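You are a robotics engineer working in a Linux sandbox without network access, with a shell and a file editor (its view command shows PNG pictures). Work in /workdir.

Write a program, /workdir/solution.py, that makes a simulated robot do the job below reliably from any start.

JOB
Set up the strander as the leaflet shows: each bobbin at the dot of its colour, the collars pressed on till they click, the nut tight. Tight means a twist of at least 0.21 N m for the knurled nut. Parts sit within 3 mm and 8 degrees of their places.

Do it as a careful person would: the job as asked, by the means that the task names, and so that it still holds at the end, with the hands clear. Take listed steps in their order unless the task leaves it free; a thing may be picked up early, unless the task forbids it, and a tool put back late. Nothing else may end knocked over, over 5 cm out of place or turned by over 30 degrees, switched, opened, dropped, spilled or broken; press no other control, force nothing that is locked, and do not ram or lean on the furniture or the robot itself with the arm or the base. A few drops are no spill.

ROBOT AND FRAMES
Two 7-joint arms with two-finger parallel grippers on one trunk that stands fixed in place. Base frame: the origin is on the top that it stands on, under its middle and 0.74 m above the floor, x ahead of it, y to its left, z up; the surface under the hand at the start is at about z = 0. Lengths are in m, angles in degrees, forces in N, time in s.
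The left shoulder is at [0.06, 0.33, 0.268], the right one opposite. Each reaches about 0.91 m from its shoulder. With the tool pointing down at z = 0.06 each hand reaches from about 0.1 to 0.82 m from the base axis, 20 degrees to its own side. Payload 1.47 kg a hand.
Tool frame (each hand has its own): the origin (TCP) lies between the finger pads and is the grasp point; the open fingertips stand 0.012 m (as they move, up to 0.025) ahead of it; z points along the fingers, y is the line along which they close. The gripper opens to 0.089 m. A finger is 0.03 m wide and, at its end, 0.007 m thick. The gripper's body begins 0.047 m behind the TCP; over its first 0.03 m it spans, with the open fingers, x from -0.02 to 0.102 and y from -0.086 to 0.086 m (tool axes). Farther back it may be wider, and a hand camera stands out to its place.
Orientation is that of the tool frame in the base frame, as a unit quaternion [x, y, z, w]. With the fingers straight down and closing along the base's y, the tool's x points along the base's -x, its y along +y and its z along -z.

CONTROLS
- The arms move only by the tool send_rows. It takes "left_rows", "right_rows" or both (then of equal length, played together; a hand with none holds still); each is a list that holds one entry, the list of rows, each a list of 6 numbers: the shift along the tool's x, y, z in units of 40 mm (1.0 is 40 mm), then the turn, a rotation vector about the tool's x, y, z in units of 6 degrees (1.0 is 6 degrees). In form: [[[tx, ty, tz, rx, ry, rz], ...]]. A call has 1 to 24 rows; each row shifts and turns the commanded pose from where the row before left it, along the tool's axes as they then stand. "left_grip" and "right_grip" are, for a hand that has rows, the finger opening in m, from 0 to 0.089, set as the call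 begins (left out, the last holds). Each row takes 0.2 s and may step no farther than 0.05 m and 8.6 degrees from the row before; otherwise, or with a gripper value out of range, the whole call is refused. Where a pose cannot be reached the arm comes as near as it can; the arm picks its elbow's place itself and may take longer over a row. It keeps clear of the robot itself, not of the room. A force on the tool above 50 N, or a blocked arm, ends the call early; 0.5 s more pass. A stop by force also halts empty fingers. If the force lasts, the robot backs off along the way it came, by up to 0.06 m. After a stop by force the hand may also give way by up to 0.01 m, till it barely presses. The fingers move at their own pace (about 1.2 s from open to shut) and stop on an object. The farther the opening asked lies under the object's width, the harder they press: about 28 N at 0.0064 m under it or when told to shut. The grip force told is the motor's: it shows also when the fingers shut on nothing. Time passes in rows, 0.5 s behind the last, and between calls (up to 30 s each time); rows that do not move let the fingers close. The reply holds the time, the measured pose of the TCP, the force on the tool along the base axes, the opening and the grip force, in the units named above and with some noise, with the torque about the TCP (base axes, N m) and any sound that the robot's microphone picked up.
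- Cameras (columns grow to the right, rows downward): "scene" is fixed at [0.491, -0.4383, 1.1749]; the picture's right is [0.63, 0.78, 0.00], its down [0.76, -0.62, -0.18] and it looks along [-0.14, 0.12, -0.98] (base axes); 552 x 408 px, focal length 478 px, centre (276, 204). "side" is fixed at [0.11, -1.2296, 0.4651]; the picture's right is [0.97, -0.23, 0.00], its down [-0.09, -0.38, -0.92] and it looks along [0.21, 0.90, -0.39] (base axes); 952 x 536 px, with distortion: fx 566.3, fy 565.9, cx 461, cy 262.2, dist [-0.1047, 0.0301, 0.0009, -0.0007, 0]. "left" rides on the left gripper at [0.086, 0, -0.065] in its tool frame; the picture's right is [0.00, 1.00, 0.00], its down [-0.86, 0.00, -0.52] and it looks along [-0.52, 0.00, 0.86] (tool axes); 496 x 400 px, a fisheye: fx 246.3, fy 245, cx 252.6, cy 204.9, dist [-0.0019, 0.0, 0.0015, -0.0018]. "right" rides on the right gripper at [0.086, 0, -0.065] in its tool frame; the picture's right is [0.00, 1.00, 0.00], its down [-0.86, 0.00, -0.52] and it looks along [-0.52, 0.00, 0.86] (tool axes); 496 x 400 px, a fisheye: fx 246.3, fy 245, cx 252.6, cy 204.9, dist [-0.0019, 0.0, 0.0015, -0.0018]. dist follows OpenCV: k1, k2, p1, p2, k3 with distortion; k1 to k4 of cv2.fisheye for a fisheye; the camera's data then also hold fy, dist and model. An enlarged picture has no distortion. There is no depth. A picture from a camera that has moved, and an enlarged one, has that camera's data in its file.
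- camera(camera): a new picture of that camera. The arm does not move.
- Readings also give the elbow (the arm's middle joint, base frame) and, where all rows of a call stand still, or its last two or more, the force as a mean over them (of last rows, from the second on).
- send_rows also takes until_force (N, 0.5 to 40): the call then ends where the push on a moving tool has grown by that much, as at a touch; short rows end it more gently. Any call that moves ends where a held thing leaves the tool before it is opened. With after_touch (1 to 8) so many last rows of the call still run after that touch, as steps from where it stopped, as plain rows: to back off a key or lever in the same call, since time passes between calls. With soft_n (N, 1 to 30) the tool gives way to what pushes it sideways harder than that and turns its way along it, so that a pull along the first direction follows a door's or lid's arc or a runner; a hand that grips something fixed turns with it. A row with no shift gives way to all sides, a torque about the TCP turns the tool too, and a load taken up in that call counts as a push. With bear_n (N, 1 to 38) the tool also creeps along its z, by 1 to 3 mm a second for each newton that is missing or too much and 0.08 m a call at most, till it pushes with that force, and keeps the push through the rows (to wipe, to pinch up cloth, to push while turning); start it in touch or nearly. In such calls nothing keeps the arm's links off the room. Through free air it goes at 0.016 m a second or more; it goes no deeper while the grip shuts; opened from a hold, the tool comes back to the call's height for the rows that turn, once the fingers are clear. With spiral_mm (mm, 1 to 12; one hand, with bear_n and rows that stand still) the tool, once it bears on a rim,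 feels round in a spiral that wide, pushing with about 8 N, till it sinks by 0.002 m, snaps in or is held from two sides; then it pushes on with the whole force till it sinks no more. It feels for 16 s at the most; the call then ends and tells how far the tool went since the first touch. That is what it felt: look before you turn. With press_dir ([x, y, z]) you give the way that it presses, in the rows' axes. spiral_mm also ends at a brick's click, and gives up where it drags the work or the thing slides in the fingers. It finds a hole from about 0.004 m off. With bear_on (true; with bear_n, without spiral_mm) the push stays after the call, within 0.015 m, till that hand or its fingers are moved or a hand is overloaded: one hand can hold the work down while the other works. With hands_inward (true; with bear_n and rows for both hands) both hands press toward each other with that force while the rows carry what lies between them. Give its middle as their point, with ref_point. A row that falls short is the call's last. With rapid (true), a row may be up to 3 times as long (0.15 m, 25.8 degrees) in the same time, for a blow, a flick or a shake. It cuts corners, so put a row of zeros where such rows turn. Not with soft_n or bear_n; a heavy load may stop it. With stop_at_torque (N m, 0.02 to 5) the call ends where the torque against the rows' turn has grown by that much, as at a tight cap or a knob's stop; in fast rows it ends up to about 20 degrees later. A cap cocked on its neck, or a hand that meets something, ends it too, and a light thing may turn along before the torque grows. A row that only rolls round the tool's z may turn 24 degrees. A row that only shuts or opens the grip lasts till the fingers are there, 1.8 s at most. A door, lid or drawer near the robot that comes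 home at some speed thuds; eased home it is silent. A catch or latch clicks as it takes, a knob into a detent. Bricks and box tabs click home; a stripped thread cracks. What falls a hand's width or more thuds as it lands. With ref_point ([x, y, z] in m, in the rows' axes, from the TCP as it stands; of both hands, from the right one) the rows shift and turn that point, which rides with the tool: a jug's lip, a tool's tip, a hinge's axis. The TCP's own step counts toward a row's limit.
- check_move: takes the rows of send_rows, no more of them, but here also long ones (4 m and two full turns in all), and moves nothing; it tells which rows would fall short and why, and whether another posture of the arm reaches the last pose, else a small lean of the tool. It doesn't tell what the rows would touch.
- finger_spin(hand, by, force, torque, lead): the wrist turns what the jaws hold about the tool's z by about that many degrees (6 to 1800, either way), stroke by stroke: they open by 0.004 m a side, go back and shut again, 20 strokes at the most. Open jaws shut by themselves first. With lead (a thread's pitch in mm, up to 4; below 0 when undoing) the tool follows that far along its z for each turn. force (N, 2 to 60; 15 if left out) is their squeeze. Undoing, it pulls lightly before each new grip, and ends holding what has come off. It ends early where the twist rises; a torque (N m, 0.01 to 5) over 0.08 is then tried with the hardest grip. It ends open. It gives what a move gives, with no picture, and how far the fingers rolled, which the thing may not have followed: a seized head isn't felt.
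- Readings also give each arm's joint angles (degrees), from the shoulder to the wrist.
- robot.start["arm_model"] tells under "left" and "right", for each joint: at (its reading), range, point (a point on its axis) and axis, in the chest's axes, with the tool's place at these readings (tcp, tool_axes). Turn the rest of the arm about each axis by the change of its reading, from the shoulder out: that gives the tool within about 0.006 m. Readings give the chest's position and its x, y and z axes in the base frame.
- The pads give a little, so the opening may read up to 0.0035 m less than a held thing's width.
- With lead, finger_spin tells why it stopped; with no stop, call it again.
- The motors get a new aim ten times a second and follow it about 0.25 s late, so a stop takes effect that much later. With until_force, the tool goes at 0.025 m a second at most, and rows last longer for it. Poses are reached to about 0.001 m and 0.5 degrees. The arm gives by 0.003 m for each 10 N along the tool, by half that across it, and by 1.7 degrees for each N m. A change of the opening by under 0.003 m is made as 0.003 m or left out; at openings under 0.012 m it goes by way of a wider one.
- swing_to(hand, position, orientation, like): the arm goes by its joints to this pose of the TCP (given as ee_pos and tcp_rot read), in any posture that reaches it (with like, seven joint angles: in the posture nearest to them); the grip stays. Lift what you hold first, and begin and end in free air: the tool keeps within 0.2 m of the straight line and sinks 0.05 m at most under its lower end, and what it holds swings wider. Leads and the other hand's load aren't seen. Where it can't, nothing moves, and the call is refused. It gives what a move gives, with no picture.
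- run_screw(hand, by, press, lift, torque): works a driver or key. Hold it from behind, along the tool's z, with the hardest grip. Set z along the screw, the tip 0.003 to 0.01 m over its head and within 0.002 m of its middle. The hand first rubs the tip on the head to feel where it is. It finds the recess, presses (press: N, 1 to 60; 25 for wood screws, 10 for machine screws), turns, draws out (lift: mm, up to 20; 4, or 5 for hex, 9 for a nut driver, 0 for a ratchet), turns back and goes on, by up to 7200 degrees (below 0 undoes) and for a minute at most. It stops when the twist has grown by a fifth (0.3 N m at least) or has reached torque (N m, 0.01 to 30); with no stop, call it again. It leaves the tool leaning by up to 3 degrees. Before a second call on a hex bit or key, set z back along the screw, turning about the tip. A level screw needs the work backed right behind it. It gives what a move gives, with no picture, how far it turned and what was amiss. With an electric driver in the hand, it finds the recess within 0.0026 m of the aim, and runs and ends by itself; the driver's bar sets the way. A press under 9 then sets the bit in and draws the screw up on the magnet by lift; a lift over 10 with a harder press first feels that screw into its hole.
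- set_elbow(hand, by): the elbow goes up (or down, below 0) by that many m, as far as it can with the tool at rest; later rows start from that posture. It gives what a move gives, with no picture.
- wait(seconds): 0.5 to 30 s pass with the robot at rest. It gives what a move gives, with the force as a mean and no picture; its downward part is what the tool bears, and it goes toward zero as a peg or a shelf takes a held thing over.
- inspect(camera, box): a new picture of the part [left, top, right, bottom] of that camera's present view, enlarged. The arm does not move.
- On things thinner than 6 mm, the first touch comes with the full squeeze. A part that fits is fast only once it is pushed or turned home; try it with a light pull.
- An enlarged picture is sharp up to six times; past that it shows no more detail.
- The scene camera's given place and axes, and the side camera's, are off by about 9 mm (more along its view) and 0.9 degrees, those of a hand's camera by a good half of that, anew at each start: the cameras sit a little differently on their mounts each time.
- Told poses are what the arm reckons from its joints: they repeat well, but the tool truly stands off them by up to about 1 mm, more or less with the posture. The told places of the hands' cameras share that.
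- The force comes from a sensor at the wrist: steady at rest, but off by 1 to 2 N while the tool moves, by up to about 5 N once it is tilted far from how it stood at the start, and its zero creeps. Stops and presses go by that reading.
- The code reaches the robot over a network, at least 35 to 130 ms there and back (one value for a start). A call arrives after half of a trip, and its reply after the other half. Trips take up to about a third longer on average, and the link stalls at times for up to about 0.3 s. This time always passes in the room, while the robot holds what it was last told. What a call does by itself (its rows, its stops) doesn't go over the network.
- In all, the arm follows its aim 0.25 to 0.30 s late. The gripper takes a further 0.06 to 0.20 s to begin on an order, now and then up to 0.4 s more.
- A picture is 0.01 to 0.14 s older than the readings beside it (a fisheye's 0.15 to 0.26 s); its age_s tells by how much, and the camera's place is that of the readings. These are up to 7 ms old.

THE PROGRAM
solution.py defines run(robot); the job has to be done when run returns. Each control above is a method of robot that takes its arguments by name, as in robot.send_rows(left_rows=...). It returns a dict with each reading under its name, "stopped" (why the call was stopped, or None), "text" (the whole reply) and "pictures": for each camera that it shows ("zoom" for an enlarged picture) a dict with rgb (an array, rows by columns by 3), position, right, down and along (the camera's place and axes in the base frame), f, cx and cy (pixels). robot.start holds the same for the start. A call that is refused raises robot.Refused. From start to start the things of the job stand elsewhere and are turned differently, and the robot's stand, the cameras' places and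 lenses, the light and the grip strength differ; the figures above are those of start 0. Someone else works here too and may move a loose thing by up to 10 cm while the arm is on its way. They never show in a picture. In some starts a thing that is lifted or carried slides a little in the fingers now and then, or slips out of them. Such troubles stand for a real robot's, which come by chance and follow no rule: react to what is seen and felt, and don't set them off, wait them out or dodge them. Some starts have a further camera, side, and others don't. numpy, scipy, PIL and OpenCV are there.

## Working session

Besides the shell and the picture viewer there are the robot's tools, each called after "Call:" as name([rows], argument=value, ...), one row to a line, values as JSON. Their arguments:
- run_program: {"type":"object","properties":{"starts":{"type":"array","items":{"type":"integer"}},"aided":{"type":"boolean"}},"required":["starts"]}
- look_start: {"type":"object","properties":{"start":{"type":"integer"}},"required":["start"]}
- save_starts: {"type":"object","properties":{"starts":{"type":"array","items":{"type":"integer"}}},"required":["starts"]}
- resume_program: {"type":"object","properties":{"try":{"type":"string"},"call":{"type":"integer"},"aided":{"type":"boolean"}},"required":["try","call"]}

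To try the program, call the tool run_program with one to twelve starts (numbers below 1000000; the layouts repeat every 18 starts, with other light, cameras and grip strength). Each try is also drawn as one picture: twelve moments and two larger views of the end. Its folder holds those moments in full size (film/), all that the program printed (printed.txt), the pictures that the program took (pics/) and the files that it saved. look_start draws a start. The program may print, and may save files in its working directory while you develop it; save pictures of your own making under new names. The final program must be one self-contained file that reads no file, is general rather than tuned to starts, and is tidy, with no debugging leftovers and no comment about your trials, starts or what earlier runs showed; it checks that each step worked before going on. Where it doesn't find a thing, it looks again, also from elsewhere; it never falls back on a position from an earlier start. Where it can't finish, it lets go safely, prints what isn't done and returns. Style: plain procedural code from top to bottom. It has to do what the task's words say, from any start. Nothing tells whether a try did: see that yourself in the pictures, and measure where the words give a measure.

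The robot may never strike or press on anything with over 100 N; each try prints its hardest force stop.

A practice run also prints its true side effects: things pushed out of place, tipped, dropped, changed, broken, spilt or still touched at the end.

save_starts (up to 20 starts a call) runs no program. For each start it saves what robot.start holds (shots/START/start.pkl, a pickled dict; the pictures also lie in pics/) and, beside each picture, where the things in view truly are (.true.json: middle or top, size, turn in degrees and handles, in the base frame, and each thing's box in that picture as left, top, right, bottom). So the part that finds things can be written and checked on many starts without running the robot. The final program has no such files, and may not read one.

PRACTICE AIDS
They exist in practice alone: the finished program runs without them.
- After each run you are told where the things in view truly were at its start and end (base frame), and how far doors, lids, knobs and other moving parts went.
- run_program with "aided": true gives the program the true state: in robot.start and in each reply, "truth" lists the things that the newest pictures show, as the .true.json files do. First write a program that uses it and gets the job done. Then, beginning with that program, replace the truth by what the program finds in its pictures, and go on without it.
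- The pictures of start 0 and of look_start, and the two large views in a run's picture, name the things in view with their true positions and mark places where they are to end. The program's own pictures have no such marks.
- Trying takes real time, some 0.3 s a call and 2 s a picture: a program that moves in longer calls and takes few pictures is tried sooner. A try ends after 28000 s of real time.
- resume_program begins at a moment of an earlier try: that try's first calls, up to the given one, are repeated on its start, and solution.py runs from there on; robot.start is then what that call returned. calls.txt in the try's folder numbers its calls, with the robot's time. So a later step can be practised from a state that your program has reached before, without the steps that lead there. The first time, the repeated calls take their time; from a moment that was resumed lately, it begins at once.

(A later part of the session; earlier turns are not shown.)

```bash
cd /workdir && cat src/d_plan.py dev/hooks.py dev/z_exp3.py dev/dbg.sh dev/build.sh
```

```text
# ---------------------------------------------------------------- room for the hands

def other(hand):
    return HANDS[1 - HANDS.index(hand)]


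def raised(stances, rise):
    return stances + (0, 0, rise, 0, 0)


def fingertip(opening):
    """How far the fingertips stand ahead of the TCP."""
    return np.sqrt(0.056 ** 2 - (opening / 2 - 0.009) ** 2) - 0.031


def hand_points(opening):
    """Points that fill the fingers, their links, the gripper's body and its camera, in the tool frame."""
    tip, half = fingertip(opening), opening / 2
    boxes = [((-0.015, 0.015), (half, half + 0.007), (tip - 0.012, tip)),
             ((-0.015, 0.015), (half, half + 0.013), (tip - 0.04, tip - 0.012)),
             ((-0.012, 0.012), (half, half + 0.017), (tip - 0.055, tip - 0.04)),
             ((-0.008, 0.008), (half, 0.052 + 0.39 * opening), (-0.1, -0.028 - 0.3 * opening)),
             ((-0.022, 0.03), (0, 0.051), (-0.08, -0.046)), ((-0.037, 0.037), (0, 0.051), (-0.15, -0.08)),
             ((-0.057, -0.033), (0, 0.017), (-0.118, -0.082)), ((0.037, 0.075), (0, 0.006), (-0.125, -0.088)),
             ((0.075, 0.105), (0, 0.014), (-0.098, -0.064))]
    points = np.concatenate([grid(*[np.linspace(low, high, int((high - low) / 0.014) + 2) for low, high in box])
                             for box in boxes])
    return np.r_[points, points * (1, -1, 1)]


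def part_points(kind):
    """Points on a part's two ends, in its own frame."""
    points = grid([0.5, 1], np.arange(0, 360, 20))
    points = KINDS[kind].radius * points[:, :1] * level(points[:, 1])
    if kind == "bridge":
        points = np.r_[points, grid(np.linspace(-1, 1, 21) * BRIDGE_HALF_LENGTH, [-0.012, 0.012], [0])]
    return np.r_[points, points + KINDS[kind].height * UP]


def arm_shape(hand, stances):
    """The arm with its elbow up: how far it spans, how its wrist is bent and twisted, and points round its links."""
    position, axes = frame_of(stances)
    shoulder, pointing = job.shoulder[hand], axes[..., 2]
    flange = position - TOOL_LENGTH * pointing
    forearm = flange - shoulder
    for _ in range(2):
        wrist = flange - WRIST_OFFSET * square_to(pointing, forearm)
        span = length(wrist - shoulder)[..., None]
        outward, along = (wrist - shoulder) / span, (UPPER_ARM ** 2 + span ** 2 - FOREARM ** 2) / (2 * span)
        upward = square_to(outward, UP)
        elbow = shoulder + along * outward + np.sqrt(np.maximum(UPPER_ARM ** 2 - along ** 2, 0)) * upward
        hinge = np.cross(upward, outward)
        forearm = wrist - elbow + FOREARM_KINK * np.cross(hinge, wrist - elbow)
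    bent = np.cross(forearm, pointing) / length(forearm)[..., None]
    centres = np.stack([elbow, (elbow + wrist) / 2, wrist, flange, flange + 0.07 * pointing], -2)
    points = centres[..., None, :] + 0.045 * np.r_[level(np.arange(0, 360, 45)), [-UP]]
    return SimpleNamespace(
        span=span[..., 0], elbow=elbow, points=points.reshape(*span.shape[:-1], 45, 3),
        bend=(bent * hinge).sum(-1) + length(np.cross(bent, hinge)),
        twist=wrap(stances[..., 3] - bearing(flange - shoulder)))


def arm_room(arm):
    """How far the arm is from its limits and from a straight wrist: under 0 it won't do, over 1 it is at ease."""
    return np.min([(arm.span - SHORTEST_SPAN) / 0.05, (LONGEST_SPAN - arm.span) / 0.03,
                   (arm.bend - LEAST_BEND) / 0.25], axis=0)


def cells_of(points):
    return np.int32(np.round(points[..., :2] / MAP_STEP)) + MAP_CELLS // 2


def height_maps(hand, without=None):
    """The tops of all that this hand could hit, with things widened by each of the margins."""
    bodies = fixed_bodies() + [job.wall, column(job.shoulder[other(hand)], PARKED_RADIUS, 2.0)]
    bodies += [body for part in job.loose if part is not without for body in part_bodies(part)]
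    maps = []
    for margin in MARGINS:
        heights = np.zeros((MAP_CELLS, MAP_CELLS), np.float32)
        for plan, top in sorted(bodies, key=lambda body: body[1]):
            cv2.fillConvexPoly(heights, cells_of(plan), float(top))
            cv2.polylines(heights, [cells_of(plan)], True, float(top), round(2 * margin / MAP_STEP))
        maps.append(heights)
    return maps


def overlap(heights, points):
    """How far the deepest of these points lies under the map."""
    cells = np.clip(cells_of(points), 0, MAP_CELLS - 1)
    return (heights[cells[..., 1], cells[..., 0]] - points[..., 2]).max(-1)


def stance_costs(hand, stances, prices, opening, rise, maps):
    """These prices plus how awkward each stance is, with a way straight up from it; infinite where it won't do."""
    costs = prices + np.zeros(len(stances))
    for snagged, place in job.snags:
        costs += 3 * (snagged == hand) * (apart(stances, place) < 0.06)
    for height in (0, rise):
        hopeful = np.flatnonzero(np.isfinite(costs))
        arm = arm_shape(hand, raised(stances[hopeful], height))
        room, twisted = arm_room(arm), np.abs(arm.twist) / WIDEST_TWIST
        costs[hopeful] += 0.3 * twisted ** 4 + 1.5 * np.clip(1 - room, 0, 1) ** 2
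        costs[hopeful[(room < 0) | (twisted > 1) | (overlap(maps[-1], arm.points) > 0)]] = np.inf
    tight = np.flatnonzero(np.isfinite(costs))
    points = placed(hand_points(opening), frame_of(stances[tight]))
    for heights, price in zip(maps[::-1], (0.7, 3.0, np.inf)):
        touching = overlap(heights, points) > -0.001
        tight, points = tight[touching], points[touching]
        costs[tight] += price
    return costs


def route(hand, start, goal, points, maps):
    """The lowest clear way round the arm's base between two stances, in finer steps if it is narrow; or None."""
    shoulder = job.shoulder[hand]
    ends = np.array([[bearing(end[:3] - shoulder), apart(end, shoulder), end[2],
                      wrap(end[3] - bearing(end[:3] - shoulder)), end[4]] for end in (start, goal)])
    wrist = job.readings[f"{hand}_joint angles"][6] * np.sign(shoulder[1])
    ends[0, 3] = wrist + wrap(ends[0, 3] - wrist)
    swing, stretch, _, twist, tilt = ends[1] - ends[0]
    for (heights, pace), straighten in itertools.product(zip(maps[::-1], (1, 0.4, 0.3)), (0, 1)):
        ways = []
        for bulge in BULGES:
            distance = np.hypot(np.radians(swing) * ends[:, 1].max(), abs(stretch) + 3 * abs(bulge))
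            angle = np.hypot(swing + twist, abs(tilt) + 3 * straighten * np.abs(ends[:, 4]).max())
            count = int(max(distance / 0.022, angle / 7) / pace) + 2
            azimuth, radius, z, twists, lean = np.linspace(*ends, count).T
            midway = np.sin(np.linspace(0, np.pi, count))
            radius, lean = radius + bulge * midway, lean * (1 - straighten * midway)
            way = np.column_stack([shoulder[:2] + radius[:, None] * level(azimuth)[:, :2], z, azimuth + twists, lean])
            body = placed(points, frame_of(way))
            z = z + np.maximum(np.maximum(overlap(heights, body) + 0.012, CARRY_Z - body[..., 2].min(1)), 0)
            z = np.minimum(np.maximum.accumulate(z), np.maximum.accumulate(z[::-1])[::-1])
            way[:, 2] = np.maximum(z, np.maximum(np.r_[z[1:], 0], np.r_[0, z[:-1]]))
            way = np.r_[[start], way, [goal]]
            arm = arm_shape(hand, way)
            trouble = np.maximum(-0.04 * arm_room(arm), overlap(heights, arm.points))
            if trouble.max() <= max(trouble[0], 0) + 0.002 and radius.min() > 0.08 and z.max() < 0.55:
                ways.append((way[:, 2].sum(), way[1:]))
        if ways:
            return min(ways, key=lambda way: way[0])[1]
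    return None


# ---------------------------------------------------------------- moving

def call(control, **arguments):
    reply = getattr(job.robot, control)(**arguments)
    job.readings.update(reply)
    return reply


def tool(hand):
    """The tool's frame as the arm reads it."""
    return np.array(job.readings[f"{hand}_ee_pos"]), Rotation.from_quat(job.readings[f"{hand}_tcp_rot"]).as_matrix()


def jaws(hand):
    return job.readings[f"{hand}_grip_width"]


def force_on(hand):
    return np.array(job.readings[f"{hand}_ft_force"])


def rows_along(start, stances, stride, sweep=8):
    """The rows that lead from a frame through these stances."""
    (position, axes), rows = start, []
    for goal, goal_axes in zip(*frame_of(np.array(stances))):
        turn = Rotation.from_matrix(axes.T @ goal_axes).as_rotvec(degrees=True)
        count = int(max(length(goal - position) / stride, length(turn) / sweep)) + 1
        for _ in range(count):
            rows.append(np.r_[axes.T @ (goal - position) / count / 0.04, turn / count / 6].tolist())
            axes = axes @ Rotation.from_rotvec(turn / count, degrees=True).as_matrix()
        position = goal
    return rows


def send(hand, rows, **options):
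    return call("send_rows", **{f"{hand}_rows": [rows]}, **options)


def move(hand, stances, stride=0.04, **options):
    """Take the hand through these stances; tell why it stopped short, if it did."""
    rows = rows_along(job.aim[hand], stances, stride)
    for first in range(0, len(rows), 24):
        stopped = send(hand, rows[first:first + 24], **options)["stopped"]
        if stopped:
            job.aim[hand] = tool(hand)
            return stopped
    job.aim[hand] = frame_of(stances[-1])
    return None


def glide(hand, stances, within=0.002):
    """Move through free air, and make up for what the arm misses at the end."""
    position, axes = frame_of(stances[-1])
    for _ in range(4):
        stopped = move(hand, stances)
        if stopped:
            raise Setback(f"the {hand} hand was {stopped}")
        miss = max(length(tool(hand)[0] - position), 0.05 * np.abs(tool(hand)[1] - axes).max())
        if miss < within:
            return
        job.aim[hand], stances = tool(hand), stances[-1:]
    if miss > 0.005:
        raise Setback(f"the {hand} hand falls short")


def set_jaws(hand, opening):
    send(hand, [STILL], **{f"{hand}_grip": float(opening)})


def in_reach(hand, stances):
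    marks = np.unique(np.linspace(0, len(stances) - 2, 20).astype(int))
    rows = rows_along(job.aim[hand], [*stances[marks], stances[-1]], 1.0, 180)
    return "fall short" not in job.robot.check_move(**{f"{hand}_rows": [rows]})["text"]


def elbow_strays(hand, by):
    return length(arm_shape(hand, stance_of(tool(hand))).elbow - job.readings[f"{hand}_elbow"]) > by


def follow(hand, way):
    """Go up, across in stretches and down, keeping the elbow up as the way was planned."""
    if way[0, 2] > job.aim[hand][0][2] + 0.005:
        glide(hand, way[:1])
    for stretch in np.array_split(way[:-1], len(way) // 20 + 1):
        glide(hand, stretch, 0.005)
        if elbow_strays(hand, 0.04):
            call("set_elbow", hand=hand, by=0.15)
        if job.readings[f"{hand}_elbow"][2] < arm_shape(hand, stretch[-1]).elbow[2] - 0.1:
            raise Setback(f"the {hand} elbow hangs too low")
    glide(hand, way[-1:])


def go_to_best(hand, stances, costs, rise, maps, load=np.zeros((0, 3))):
    """Travel to a place straight above the cheapest of these stances that the arm can get to; tell which."""
    points = np.r_[hand_points(jaws(hand)), load]
    for choice in np.argsort(costs)[:min(np.isfinite(costs).sum(), 12)]:
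        way = route(hand, stance_of(job.aim[hand]), raised(stances[choice], rise), points, maps)
        if way is not None and in_reach(hand, np.r_[way, [stances[choice]]]):
            job.parked.discard(hand)
            follow(hand, way)
            return choice
    job.snags.append((hand, stances[costs.argmin()]))
    raise Setback(f"the {hand} hand finds no way")


def park(hand):
    """Swing the arm out to its own side, high over the bench."""
    if hand in job.parked:
        return
    shoulder, maps = job.shoulder[hand], height_maps(hand)
    azimuth, radius = grid(np.arange(-15, 166, 15) * np.sign(shoulder[1]), [0.42, 0.32]).T
    stances = np.column_stack([shoulder[:2] + radius[:, None] * level(azimuth)[:, :2],
                               np.full(len(radius), PARK_Z), azimuth, np.zeros(len(radius))])
    costs = stance_costs(hand, stances, np.abs(np.abs(azimuth) - 95) / 20 - radius, jaws(hand), 0, maps)
    go_to_best(hand, stances, costs, 0, maps)
    job.parked.add(hand)


def take_picture(camera):
    call("wait", seconds=0.5)
    return as_view(camera, call("camera", camera=camera)["pictures"][camera])


def close_up(hand, point, radius):
    """An enlarged picture of what lies within this radius of a point."""
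    call("wait", seconds=0.5)
    position, axes = tool(hand)
    lens = job.lens[hand]
    lens.told = (position + axes @ lens.on_tool[0], axes @ lens.on_tool[1])
    pixel = project(mounted(lens, job.mount[hand]), point)
    size = np.array(lens.image.shape[1::-1])
    half = int(np.clip(lens.focal[0] * radius / length(point - lens.position), 41, size.min() // 2))
    middle = np.clip(np.round(pixel), half, size - half)
    box = [int(edge) for edge in (*middle - half, *middle + half)]
    return as_view(hand, call("inspect", camera=hand, box=box)["pictures"]["zoom"])


def look_stances(point, distance, slant=15):
    """Stances that have a point at this distance from the camera, so many degrees off the tool's axis."""
    heading, lean = grid(np.arange(0, 360, 15), [-20, -10, 0, 10, 20, 35, 50]).T
    sight = CAMERA_AT + distance * np.array([-np.sin(np.radians(slant)), 0, np.cos(np.radians(slant))])
    return np.column_stack([point - tool_axes(heading, lean) @ sight, heading, lean])


def look_costs(hand, stances, maps, heading=None):
    heading = stance_of(job.aim[hand])[3] if heading is None else heading
    prices = ((stances[:, 4] - 3) / 15) ** 2 + np.abs(wrap(stances[:, 3] - heading)) / 100
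    return stance_costs(hand, stances, prices, jaws(hand), 0, maps)


# ================================================================ practice hooks (never in the final file)
import pickle as _pk, time as _tm, traceback as _tb
_L = {'views': [], 'truth': {}}
_t0 = _tm.time()
def _say(*a):
    with open('trace.txt', 'a') as f: print('%6.1f' % job.readings.get('time_s', 0), *a, file=f)
np.set_printoptions(precision=4, suppress=True, linewidth=200)
_call = call
def call(control, **k):
    r = _call(control, **k)
    if 'pictures' in r and r['pictures']:
        cam = k.get('camera')
        _L['views'].append(dict(camera=cam, picture=list(r['pictures'].values())[0], truth=r.get('truth'), mount=dict(job.mount), gain=job.gain,
            tool=tool(cam) if cam in HANDS else None, jaws=jaws(cam) if cam in HANDS else None, by=[f.name for f in _tb.extract_stack()[-6:-1]],
            state=_pk.dumps({n: getattr(job, n, None) for n in ('strander', 'leaflet', 'wall_yaw', 'seated', 'loose')})))
        _say('  picture', len(_L['views']) - 1, control, cam)
    elif control != 'wait':
        h = k.get('hand') or ('left' if 'left_rows' in k else 'right')
        extra = [l[:150] for l in r['text'].split('\n') if l and not l.startswith(('left_', 'right_', 'chest', 'time_s', 'right joints', 'left joints', 'truth', 'hardest', 'stops so'))]
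        _say('  ', control[:5], h[0], len(k[h + '_rows'][0]) if h + '_rows' in k else '', {a: (np.round(b, 3).tolist()) for a, b in k.items() if 'rows' not in a and a != 'hand'} or '', stance_of(tool(h)), 'F', r[h + '_ft_force'], 'w', jaws(h),
             'J', np.round(r[h + '_joint angles']).astype(int).tolist(), extra or '')
    return r
_in_reach = in_reach
def in_reach(hand, stances):
    ok = _in_reach(hand, stances)
    if not ok:
        marks = np.unique(np.linspace(0, len(stances) - 2, 20).astype(int))
        rows = rows_along(job.aim[hand], [*stances[marks], stances[-1]], 1.0, 180)
        t = job.robot.check_move(**{f"{hand}_rows": [rows]})["text"]
        _say('NOT IN REACH', hand, stances[-1], len(rows), t[t.find('(row'):][:90].replace('\n', ' '))
    return ok
def _trace(name, show=lambda a, r: ''):
    f = globals().get(name)
    if f is None: return
    def g(*a, **k):
        try:
            r = f(*a, **k)
        except Setback as e:
            _say('SETBACK in', name, e); raise
        _say(name, show(a, r))
        return r
    globals()[name] = g
_trace('calibrate', lambda a, r: (a[0], job.strander.centre, job.strander.yaw, job.strander.shift[a[0]], job.mount[a[0]][:3] * 1000, np.degrees(job.mount[a[0]][3:]), len(job.dots)))
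_trace('dots_in', lambda a, r: [d[0] for d in r])
_trace('park', lambda a, r: a[0])
_trace('look_at', lambda a, r: (a[0], len(job.loose)))
_trace('plan', lambda a, r: (name_of(r[0]), r[0].foot, r[1], 'cost %.1f' % r[2].min(), grips_for(r[0])[0][r[2].argmin()][3:], 'to', r[3].foot))
_trace('measure', lambda a, r: (name_of(a[1]), None if r is None else ((r[:3] - a[1].foot) * 1000).round(1), None if r is None else round(r[3], 1), _L.get('fit', [0, 0])[1]))
def _true_held():
    h = job.held; p, ax = tool(h.hand); own = ax @ tool_axes(h.grip[3], h.grip[4]).T
    mid = p - own @ h.grip[:3] + own[:, 2] * KINDS[h.part.kind].height / 2
    T = [t for t in (_L['views'][-1]['truth'] or []) if h.part.kind in t['name'] and length(t['centre'] - mid) < 0.03]
    return [('true-believed (tool)', (((t['centre'] - mid) @ ax) * 1000).round(1), t['tilt']) for t in T]
_trace('check_grip', lambda a, r: (name_of(job.held.part), (_L['fit'][0] * ([1000] * (len(_L['fit'][0]) - 2) + [1, 1])).round(1), _L['fit'][1], _true_held()))
_trace('press_home')
_trace('tighten')
_trace('slide_out')
import os as _os
_mount, _n = mount, [0]
def mount(seat):
    _n[0] += 1
    _pk.dump({k: v for k, v in vars(job).items() if k not in ('robot', 'overviews', 'readings', 'mishaps')} | {'t': job.readings['time_s']}, open('state%02d.pkl' % _n[0], 'wb'))
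    _say('---- state', _n[0], name_of(seat))
    return _mount(seat)
_prepare = prepare
def prepare():
    if job.readings['time_s'] < 1:
        return _prepare()
    vars(job).update(_pk.load(open('/workdir/dev/resume.pkl', 'rb')))

_trace('lower', lambda a, r: '%.1f mm' % (r * 1000))
_trace('mount', lambda a, r: '==== DONE ' + name_of(a[0]))
_trace('take', lambda a, r: (name_of(a[1]), job.held.grip))
_trace('recover')
def _truth_of(part):
    return [(t['name'][:12], np.round(t['centre'], 3).tolist(), t['tilt']) for t in (_L['views'][-1]['truth'] or []) if part.kind in t['name'] and apart(t['centre'], part.foot) < 0.03]
_trace('plan_righting', lambda a, r: (name_of(r[0]), r[0].foot, r[0].pitch, round(r[0].yaw), r[1], 'cost %.1f' % r[2].min(), grips_for(r[0])[0][r[2].argmin()][3:], 'to', r[3] and (r[3].foot, r[3].pitch, r[3].yaw)))
_trace('pose_in', lambda a, r: (name_of(a[1]), 'sure %.2f' % r[0], r[1].foot, r[1].pitch, round(r[1].yaw), 'TRUE', _truth_of(a[1])))
_trace('strays_in', lambda a, r: (name_of(a[2]), [s.foot.round(3).tolist() for s in r]))
_trace('is_seated', lambda a, r: (name_of(a[1]), r))
_trace('set_down', lambda a, r: (name_of(a[0]), a[0].pitch))
_trace('find', lambda a, r: (name_of(r), r.foot, r.pitch))
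_fit = fit_outline
def fit_outline(view, edges, frames_for, start, spread, pull=0.0):
    r = _fit(view, edges, frames_for, start, spread, pull)
    _L['fit'] = (r[0], round(r[1], 2))
    if _L['views'] and view.fisheye is None:
        _L['views'][-1]['overlay'] = project(view, placed(edges[:, 0], frames_for(r[0][None])))[0]
        _L['views'][-1]['held'] = _pk.dumps(job.held)
    return r
_run = run
def run(robot):
    if robot.start['time_s'] > 1:
        robot.start.update(_pk.load(open('/workdir/shots/0/start.pkl', 'rb')) | {k: v for k, v in robot.start.items()})
    try:
        _run(robot)
    except Exception:
        print(_tb.format_exc()[-1500:])
    finally:
        _pk.dump(_L, open('log.pkl', 'wb'))
        print('real %.0f s, robot %.0f s' % (_tm.time() - _t0, job.readings.get('time_s', 0)))
_rng = None
def tilt_drop(over=None):
    """practice only: let the held part fall with a tilt"""
    hand, part, grip = job.held.hand, job.held.part, job.held.grip
    here = stance_of(job.aim[hand]); maps = height_maps(hand)
    heading, lean = grid(here[3] + np.arange(-180, 180, 20), [-42, 50, 60]).T
    p = here[:3] if over is None else over
    stances = np.column_stack([np.tile(p + (0, 0, 0.005), (len(lean), 1)), heading, lean])
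    costs = stance_costs(hand, stances, _rng.random(len(lean)) * 2 + (lean < 0), wide_open(part), 0, maps)
    load = (part_points(part.kind) - grip[:3]) @ tool_axes(grip[3], grip[4])
    try:
        go_to_best(hand, stances, costs, 0, maps, load)
    except Setback:
        job.snags.pop()
    set_jaws(hand, wide_open(part))
    set_jaws(hand, KINDS[part.kind].width - 0.008)

def assemble():
    global _rng
    _rng = np.random.default_rng(int(job.robot.start['pictures']['scene']['rgb'].sum()))
    seats = [s for step in job.steps for s in step]
    for seat in [seats[i] for i in (0, 1, 2, 3, 4, 5, 6, 7, 13, 13, 15, 15)]:
        t0 = job.readings['time_s']; notes = []
        try:
            seat.setbacks = 0
            part, hand, costs, goal = plan([find(seat)], seat)
            if not np.isfinite(costs.min()): continue
            take(hand, part, costs)
            tilt_drop()
        except Setback as e:
            notes.append('pre: %s' % str(e)[:60])
        done = False
        for attempt in range(3):
            try:
                seat.setbacks = 1
                recover()
                for _ in range(5):
                    part = find(seat)
                    notes.append(part.pitch)
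                    if not part.pitch:
                        done = True
                        break
                    part, hand, costs, goal = plan_righting(part)
                    if not np.isfinite(costs.min()):
                        notes.append('slide'); slide_out(part); continue
                    take(hand, part, costs); set_down(goal)
                break
            except Setback as e:
                notes.append(str(e)[:70])
                if 'to be found' in str(e): break
        print(name_of(seat), 'OK' if done else 'FAILED', '%.0f-%.0f' % (t0, job.readings['time_s']), *notes)
#!/bin/bash
cd /workdir && dev/build.sh solution.py src/*.py dev/hooks.py && wc -l solution.py
#!/bin/bash
# usage: build.sh out file... ; joins with two blank lines
out=$1; shift
python3 - "$out" "$@" <<'PY'
import sys
open(sys.argv[1],'w').write('\n\n\n'.join(open(f).read().strip('\n') for f in sys.argv[2:])+'\n')
compile(open(sys.argv[1]).read(),sys.argv[1],'exec')
PY
```

```bash
cd /workdir && dev/build.sh solution.py src/*.py dev/hooks.py dev/z_exp3.py && tail -5 solution.py; ls runs | tail -5
```

```text
                break
            except Setback as e:
                notes.append(str(e)[:70])
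                if 'to be found' in str(e): break
        print(name_of(seat), 'OK' if done else 'FAILED', '%.0f-%.0f' % (t0, job.readings['time_s']), *notes)
019_start15
019_start17
019_start5
020_start12
020_start5
```

Call:
run_program(starts=[2,5,7,9], aided=true)

```text
start 2: the program ran to its end; ended at 484 s after 325 calls; force stops 0; side effects: sc blue is still touched; picture: runs/021_start2/film.png
truly, at the start (base frame, m): red core bobbin middle [0.421, 0.155, 0.025], turned 151.0 degrees; blue core bobbin middle [0.233, 0.125, 0.025], turned -145.0 degrees; yellow core bobbin middle [0.347, 0.313, 0.025], turned -119.0 degrees; green core bobbin middle [0.586, 0.277, 0.025], turned -120.0 degrees; brown core bobbin middle [0.219, 0.272, 0.025], turned 3.0 degrees; white core bobbin middle [0.333, 0.212, 0.025], turned -117.0 degrees; lay plate middle [0.451, -0.234, 0.009], turned 11.0 degrees; die bridge middle [0.327, -0.555, 0.008], turned -157.0 degrees; closing die middle [0.363, -0.426, 0.011], turned -140.0 degrees; locking collar middle [0.184, -0.094, 0.008], turned 123.0 degrees; locking collar middle [0.184, -0.269, 0.008], turned 37.0 degrees; locking collar middle [0.29, -0.369, 0.008], turned 172.0 degrees; locking collar middle [0.304, -0.238, 0.008], turned 160.0 degrees; locking collar middle [0.297, -0.294, 0.008], turned 149.0 degrees; locking collar middle [0.353, -0.298, 0.008], turned 145.0 degrees; knurled nut middle [0.488, -0.346, 0.011], turned 22.0 degrees
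truly, at the end (base frame, m): red core bobbin middle [0.501, 0.252, 0.025], turned 119.0 degrees; blue core bobbin middle [0.228, 0.119, 0.099], turned 96.0 degrees; yellow core bobbin middle [0.347, 0.313, 0.025], turned -119.0 degrees; green core bobbin middle [0.586, 0.277, 0.025], turned -120.0 degrees; brown core bobbin middle [0.219, 0.272, 0.025], turned 3.0 degrees; white core bobbin middle [0.333, 0.212, 0.025], turned -117.0 degrees; lay plate middle [0.451, -0.234, 0.009], turned 11.0 degrees; die bridge middle [0.327, -0.555, 0.008], turned -157.0 degrees; closing die middle [0.363, -0.426, 0.011], turned -140.0 degrees; locking collar middle [0.184, -0.094, 0.008], turned 123.0 degrees; locking collar middle [0.184, -0.269, 0.008], turned 37.0 degrees; locking collar middle [0.29, -0.369, 0.008], turned 172.0 degrees; locking collar middle [0.304, -0.238, 0.008], turned 160.0 degrees; locking collar middle [0.297, -0.294, 0.008], turned 149.0 degrees; locking collar middle [0.353, -0.298, 0.008], turned 145.0 degrees; knurled nut middle [0.488, -0.346, 0.011], turned 22.0 degrees
red bobbin OK 136-388 90 the left hand was stopped in row 15 (left hand): the held thing left t 90 the fingers missed the red bobbin 90 0
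Traceback (most recent call last):
  File "solution.py", line 1745, in tilt_drop
    go_to_best(hand, stances, costs, 0, maps, load)
    ~~~~~~~~~~^^^^^^^^^^^^^^^^^^^^^^^^^^^^^^^^^^^^^
  File "solution.py", line 885, in go_to_best
    follow(hand, way)
    ~~~~~~^^^^^^^^^^^
  File "solution.py", line 870, in follow
    glide(hand, stretch, 0.005)
    ~~~~~^^^^^^^^^^^^^^^^^^^^^^
  File "solution.py", line 848, in glide
    raise Setback(f"the {hand} hand falls short")
<run_path>.Setback: the right hand falls short

During handling of the above exception, another exception occurred:

Traceback (most recent call last):
  File "solution.py", line 1726, in run
    _run(robot)
    ~~~~^^^^^^^
  File "solution.py", line 1622, in run
    assemble()
    ~~~~~~~~^^
  File "solution.py", line 1762, in assemble
    tilt_drop()
    ~~~~~~~~~^^
  File "solution.py", line 1747, in tilt_drop
    job.snags.pop()
    ~~~~~~~~~~~~~^^
IndexError: pop from empty list

real 381 s, robot 484 s

start 5: the program ran to its end; ended at 1716 s after 1073 calls; force stops 0; side effects: none; picture: runs/021_start5/film.png
truly, at the start (base frame, m): red core bobbin middle [0.436, 0.15, 0.025], turned 158.0 degrees; blue core bobbin middle [0.199, 0.329, 0.025], turned -147.0 degrees; yellow core bobbin middle [0.412, 0.353, 0.025], turned -176.0 degrees; green core bobbin middle [0.429, 0.439, 0.025], turned 106.0 degrees; brown core bobbin middle [0.149, 0.436, 0.025], turned -109.0 degrees; white core bobbin middle [0.334, 0.289, 0.025], turned 163.0 degrees; lay plate middle [0.488, -0.191, 0.009], turned 65.0 degrees; die bridge middle [0.164, 0.05, 0.008], turned 99.0 degrees; closing die middle [0.167, -0.299, 0.011], turned -172.0 degrees; locking collar middle [0.39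, -0.167, 0.008], turned -165.0 degrees; locking collar middle [0.202, -0.157, 0.008], turned -172.0 degrees; locking collar middle [0.27, -0.241, 0.008], turned -165.0 degrees; locking collar middle [0.237, -0.107, 0.008], turned 172.0 degrees; locking collar middle [0.311, -0.188, 0.008], turned -171.0 degrees; locking collar middle [0.449, -0.324, 0.008], turned 19.0 degrees; knurled nut middle [0.347, -0.338, 0.011], turned 46.0 degrees
truly, at the end (base frame, m): red core bobbin middle [0.429, 0.167, 0.025], turned -161.0 degrees; blue core bobbin middle [0.251, 0.448, 0.025], turned 112.0 degrees; yellow core bobbin middle [0.422, 0.342, 0.025], turned 130.0 degrees; green core bobbin middle [0.439, 0.418, 0.025], turned 42.0 degrees; brown core bobbin middle [0.14, 0.518, 0.025], turned -50.0 degrees; white core bobbin middle [0.282, 0.296, 0.025], turned 75.0 degrees; lay plate middle [0.488, -0.191, 0.009], turned 65.0 degrees; die bridge middle [0.164, 0.05, 0.008], turned 99.0 degrees; closing die middle [0.133, -0.294, 0.011], turned -168.0 degrees; locking collar middle [0.39, -0.167, 0.008], turned -165.0 degrees; locking collar middle [0.202, -0.157, 0.008], turned -172.0 degrees; locking collar middle [0.27, -0.241, 0.008], turned -165.0 degrees; locking collar middle [0.237, -0.107, 0.008], turned 172.0 degrees; locking collar middle [0.311, -0.188, 0.008], turned -171.0 degrees; locking collar middle [0.449, -0.324, 0.008], turned 19.0 degrees; knurled nut middle [0.35, -0.249, 0.011], turned -154.0 degrees
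red bobbin OK 136-185 0
blue bobbin OK 185-322 90 0
yellow bobbin OK 322-427 0
green bobbin OK 427-480 0
brown bobbin OK 480-541 0
white bobbin OK 541-714 0
collar OK 714-816 pre: the left hand falls short the left hand finds no way 0
collar OK 816-895 pre: the left hand falls short 0
nut OK 895-1282 180 the left hand falls short 180 90 0
nut OK 1282-1588 180 90 0
die OK 1588-1674 0
die OK 1674-1700 pre: the right hand finds no way 0
The strander is set up.
real 1360 s, robot 1716 s

start 7: the program ran to its end; ended at 276 s after 219 calls; force stops 0; side effects: none; picture: runs/021_start7/film.png
truly, at the start (base frame, m): red core bobbin middle [0.545, 0.342, 0.025], turned 169.0 degrees; blue core bobbin middle [0.107, 0.153, 0.025], turned -117.0 degrees; yellow core bobbin middle [0.27, 0.258, 0.025], turned 171.0 degrees; green core bobbin middle [0.389, 0.383, 0.025], turned 171.0 degrees; brown core bobbin middle [0.284, 0.371, 0.025], turned 104.0 degrees; white core bobbin middle [0.378, 0.251, 0.025], turned 94.0 degrees; lay plate middle [0.53, -0.253, 0.009], turned -78.0 degrees; die bridge middle [0.141, -0.13, 0.008], turned 81.0 degrees; closing die middle [0.301, -0.456, 0.011], turned -52.0 degrees; locking collar middle [0.252, -0.147, 0.008], turned -126.0 degrees; locking collar middle [0.307, -0.199, 0.008], turned 143.0 degrees; locking collar middle [0.258, -0.316, 0.008], turned -171.0 degrees; locking collar middle [0.306, -0.138, 0.008], turned -180.0 degrees; locking collar middle [0.257, -0.237, 0.008], turned -162.0 degrees; locking collar middle [0.397, -0.235, 0.008], turned 105.0 degrees; knurled nut middle [0.498, -0.371, 0.011], turned 46.0 degrees
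truly, at the end (base frame, m): red core bobbin middle [0.541, 0.431, 0.025], turned 57.0 degrees; blue core bobbin middle [0.099, 0.007, 0.026], turned 136.0 degrees; yellow core bobbin middle [0.27, 0.258, 0.025], turned 171.0 degrees; green core bobbin middle [0.389, 0.383, 0.025], turned 171.0 degrees; brown core bobbin middle [0.284, 0.371, 0.025], turned 104.0 degrees; white core bobbin middle [0.378, 0.251, 0.025], turned 94.0 degrees; lay plate middle [0.53, -0.253, 0.009], turned -78.0 degrees; die bridge middle [0.141, -0.13, 0.008], turned 81.0 degrees; closing die middle [0.301, -0.456, 0.011], turned -52.0 degrees; locking collar middle [0.252, -0.147, 0.008], turned -126.0 degrees; locking collar middle [0.307, -0.199, 0.008], turned 143.0 degrees; locking collar middle [0.258, -0.316, 0.008], turned -171.0 degrees; locking collar middle [0.306, -0.138, 0.008], turned -180.0 degrees; locking collar middle [0.257, -0.237, 0.008], turned -162.0 degrees; locking collar middle [0.397, -0.235, 0.008], turned 105.0 degrees; knurled nut middle [0.498, -0.371, 0.011], turned 46.0 degrees
red bobbin OK 133-211 0
Traceback (most recent call last):
  File "solution.py", line 1745, in tilt_drop
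    go_to_best(hand, stances, costs, 0, maps, load)
    ~~~~~~~~~~^^^^^^^^^^^^^^^^^^^^^^^^^^^^^^^^^^^^^
  File "solution.py", line 885, in go_to_best
    follow(hand, way)
    ~~~~~~^^^^^^^^^^^
  File "solution.py", line 870, in follow
    glide(hand, stretch, 0.005)
    ~~~~~^^^^^^^^^^^^^^^^^^^^^^
  File "solution.py", line 842, in glide
    raise Setback(f"the {hand} hand was {stopped}")
<run_path>.Setback: the left hand was stopped in row 12 (left hand): the held thing left the tool; the commanded pose is now the measured one

During handling of the above exception, another exception occurred:

Traceback (most recent call last):
  File "solution.py", line 1726, in run
    _run(robot)
    ~~~~^^^^^^^
  File "solution.py", line 1622, in run
    assemble()
    ~~~~~~~~^^
  File "solution.py", line 1762, in assemble
    tilt_drop()
    ~~~~~~~~~^^
  File "solution.py", line 1747, in tilt_drop
    job.snags.pop()
    ~~~~~~~~~~~~~^^
IndexError: pop from empty list

real 215 s, robot 276 s

start 9: the program ran to its end; ended at 293 s after 202 calls; force stops 0; side effects: sc blue is still touched; picture: runs/021_start9/film.png
truly, at the start (base frame, m): red core bobbin middle [0.444, 0.415, 0.025], turned 65.0 degrees; blue core bobbin middle [0.207, 0.364, 0.025], turned 58.0 degrees; yellow core bobbin middle [0.204, 0.53, 0.025], turned -168.0 degrees; green core bobbin middle [0.446, 0.658, 0.025], turned -73.0 degrees; brown core bobbin middle [0.117, 0.643, 0.025], turned 30.0 degrees; white core bobbin middle [0.327, 0.533, 0.025], turned -13.0 degrees; lay plate middle [0.072, 0.133, 0.009], turned -121.0 degrees; die bridge middle [0.299, -0.246, 0.008], turned 158.0 degrees; closing die middle [0.239, -0.086, 0.011], turned 129.0 degrees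; locking collar middle [0.462, 0.158, 0.008], turned 81.0 degrees; locking collar middle [0.353, 0.051, 0.008], turned 159.0 degrees; locking collar middle [0.416, -0.029, 0.008], turned -107.0 degrees; locking collar middle [0.466, 0.053, 0.008], turned 80.0 degrees; locking collar middle [0.309, -0.004, 0.008], turned -146.0 degrees; locking collar middle [0.372, -0.132, 0.008], turned 1.0 degrees; knurled nut middle [0.572, -0.05, 0.011], turned -5.0 degrees
truly, at the end (base frame, m): red core bobbin middle [0.439, 0.498, 0.025], turned 46.0 degrees; blue core bobbin middle [0.223, 0.34, 0.141], turned -161.0 degrees; yellow core bobbin middle [0.204, 0.53, 0.025], turned -168.0 degrees; green core bobbin middle [0.446, 0.658, 0.025], turned -73.0 degrees; brown core bobbin middle [0.117, 0.643, 0.025], turned 30.0 degrees; white core bobbin middle [0.327, 0.533, 0.025], turned -13.0 degrees; lay plate middle [0.072, 0.133, 0.009], turned -121.0 degrees; die bridge middle [0.299, -0.246, 0.008], turned 158.0 degrees; closing die middle [0.239, -0.086, 0.011], turned 129.0 degrees; locking collar middle [0.462, 0.158, 0.008], turned 81.0 degrees; locking collar middle [0.353, 0.051, 0.008], turned 159.0 degrees; locking collar middle [0.416, -0.029, 0.008], turned -107.0 degrees; locking collar middle [0.466, 0.053, 0.008], turned 80.0 degrees; locking collar middle [0.309, -0.004, 0.008], turned -146.0 degrees; locking collar middle [0.372, -0.132, 0.008], turned 1.0 degrees; knurled nut middle [0.572, -0.05, 0.011], turned -5.0 degrees
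red bobbin OK 141-216 0
Traceback (most recent call last):
  File "solution.py", line 1745, in tilt_drop
    go_to_best(hand, stances, costs, 0, maps, load)
    ~~~~~~~~~~^^^^^^^^^^^^^^^^^^^^^^^^^^^^^^^^^^^^^
  File "solution.py", line 885, in go_to_best
    follow(hand, way)
    ~~~~~~^^^^^^^^^^^
  File "solution.py", line 874, in follow
    raise Setback(f"the {hand} elbow hangs too low")
<run_path>.Setback: the left elbow hangs too low

During handling of the above exception, another exception occurred:

Traceback (most recent call last):
  File "solution.py", line 1726, in run
    _run(robot)
    ~~~~^^^^^^^
  File "solution.py", line 1622, in run
    assemble()
    ~~~~~~~~^^
  File "solution.py", line 1762, in assemble
    tilt_drop()
    ~~~~~~~~~^^
  File "solution.py", line 1747, in tilt_drop
    job.snags.pop()
    ~~~~~~~~~~~~~^^
IndexError: pop from empty list

real 217 s, robot 293 s
```

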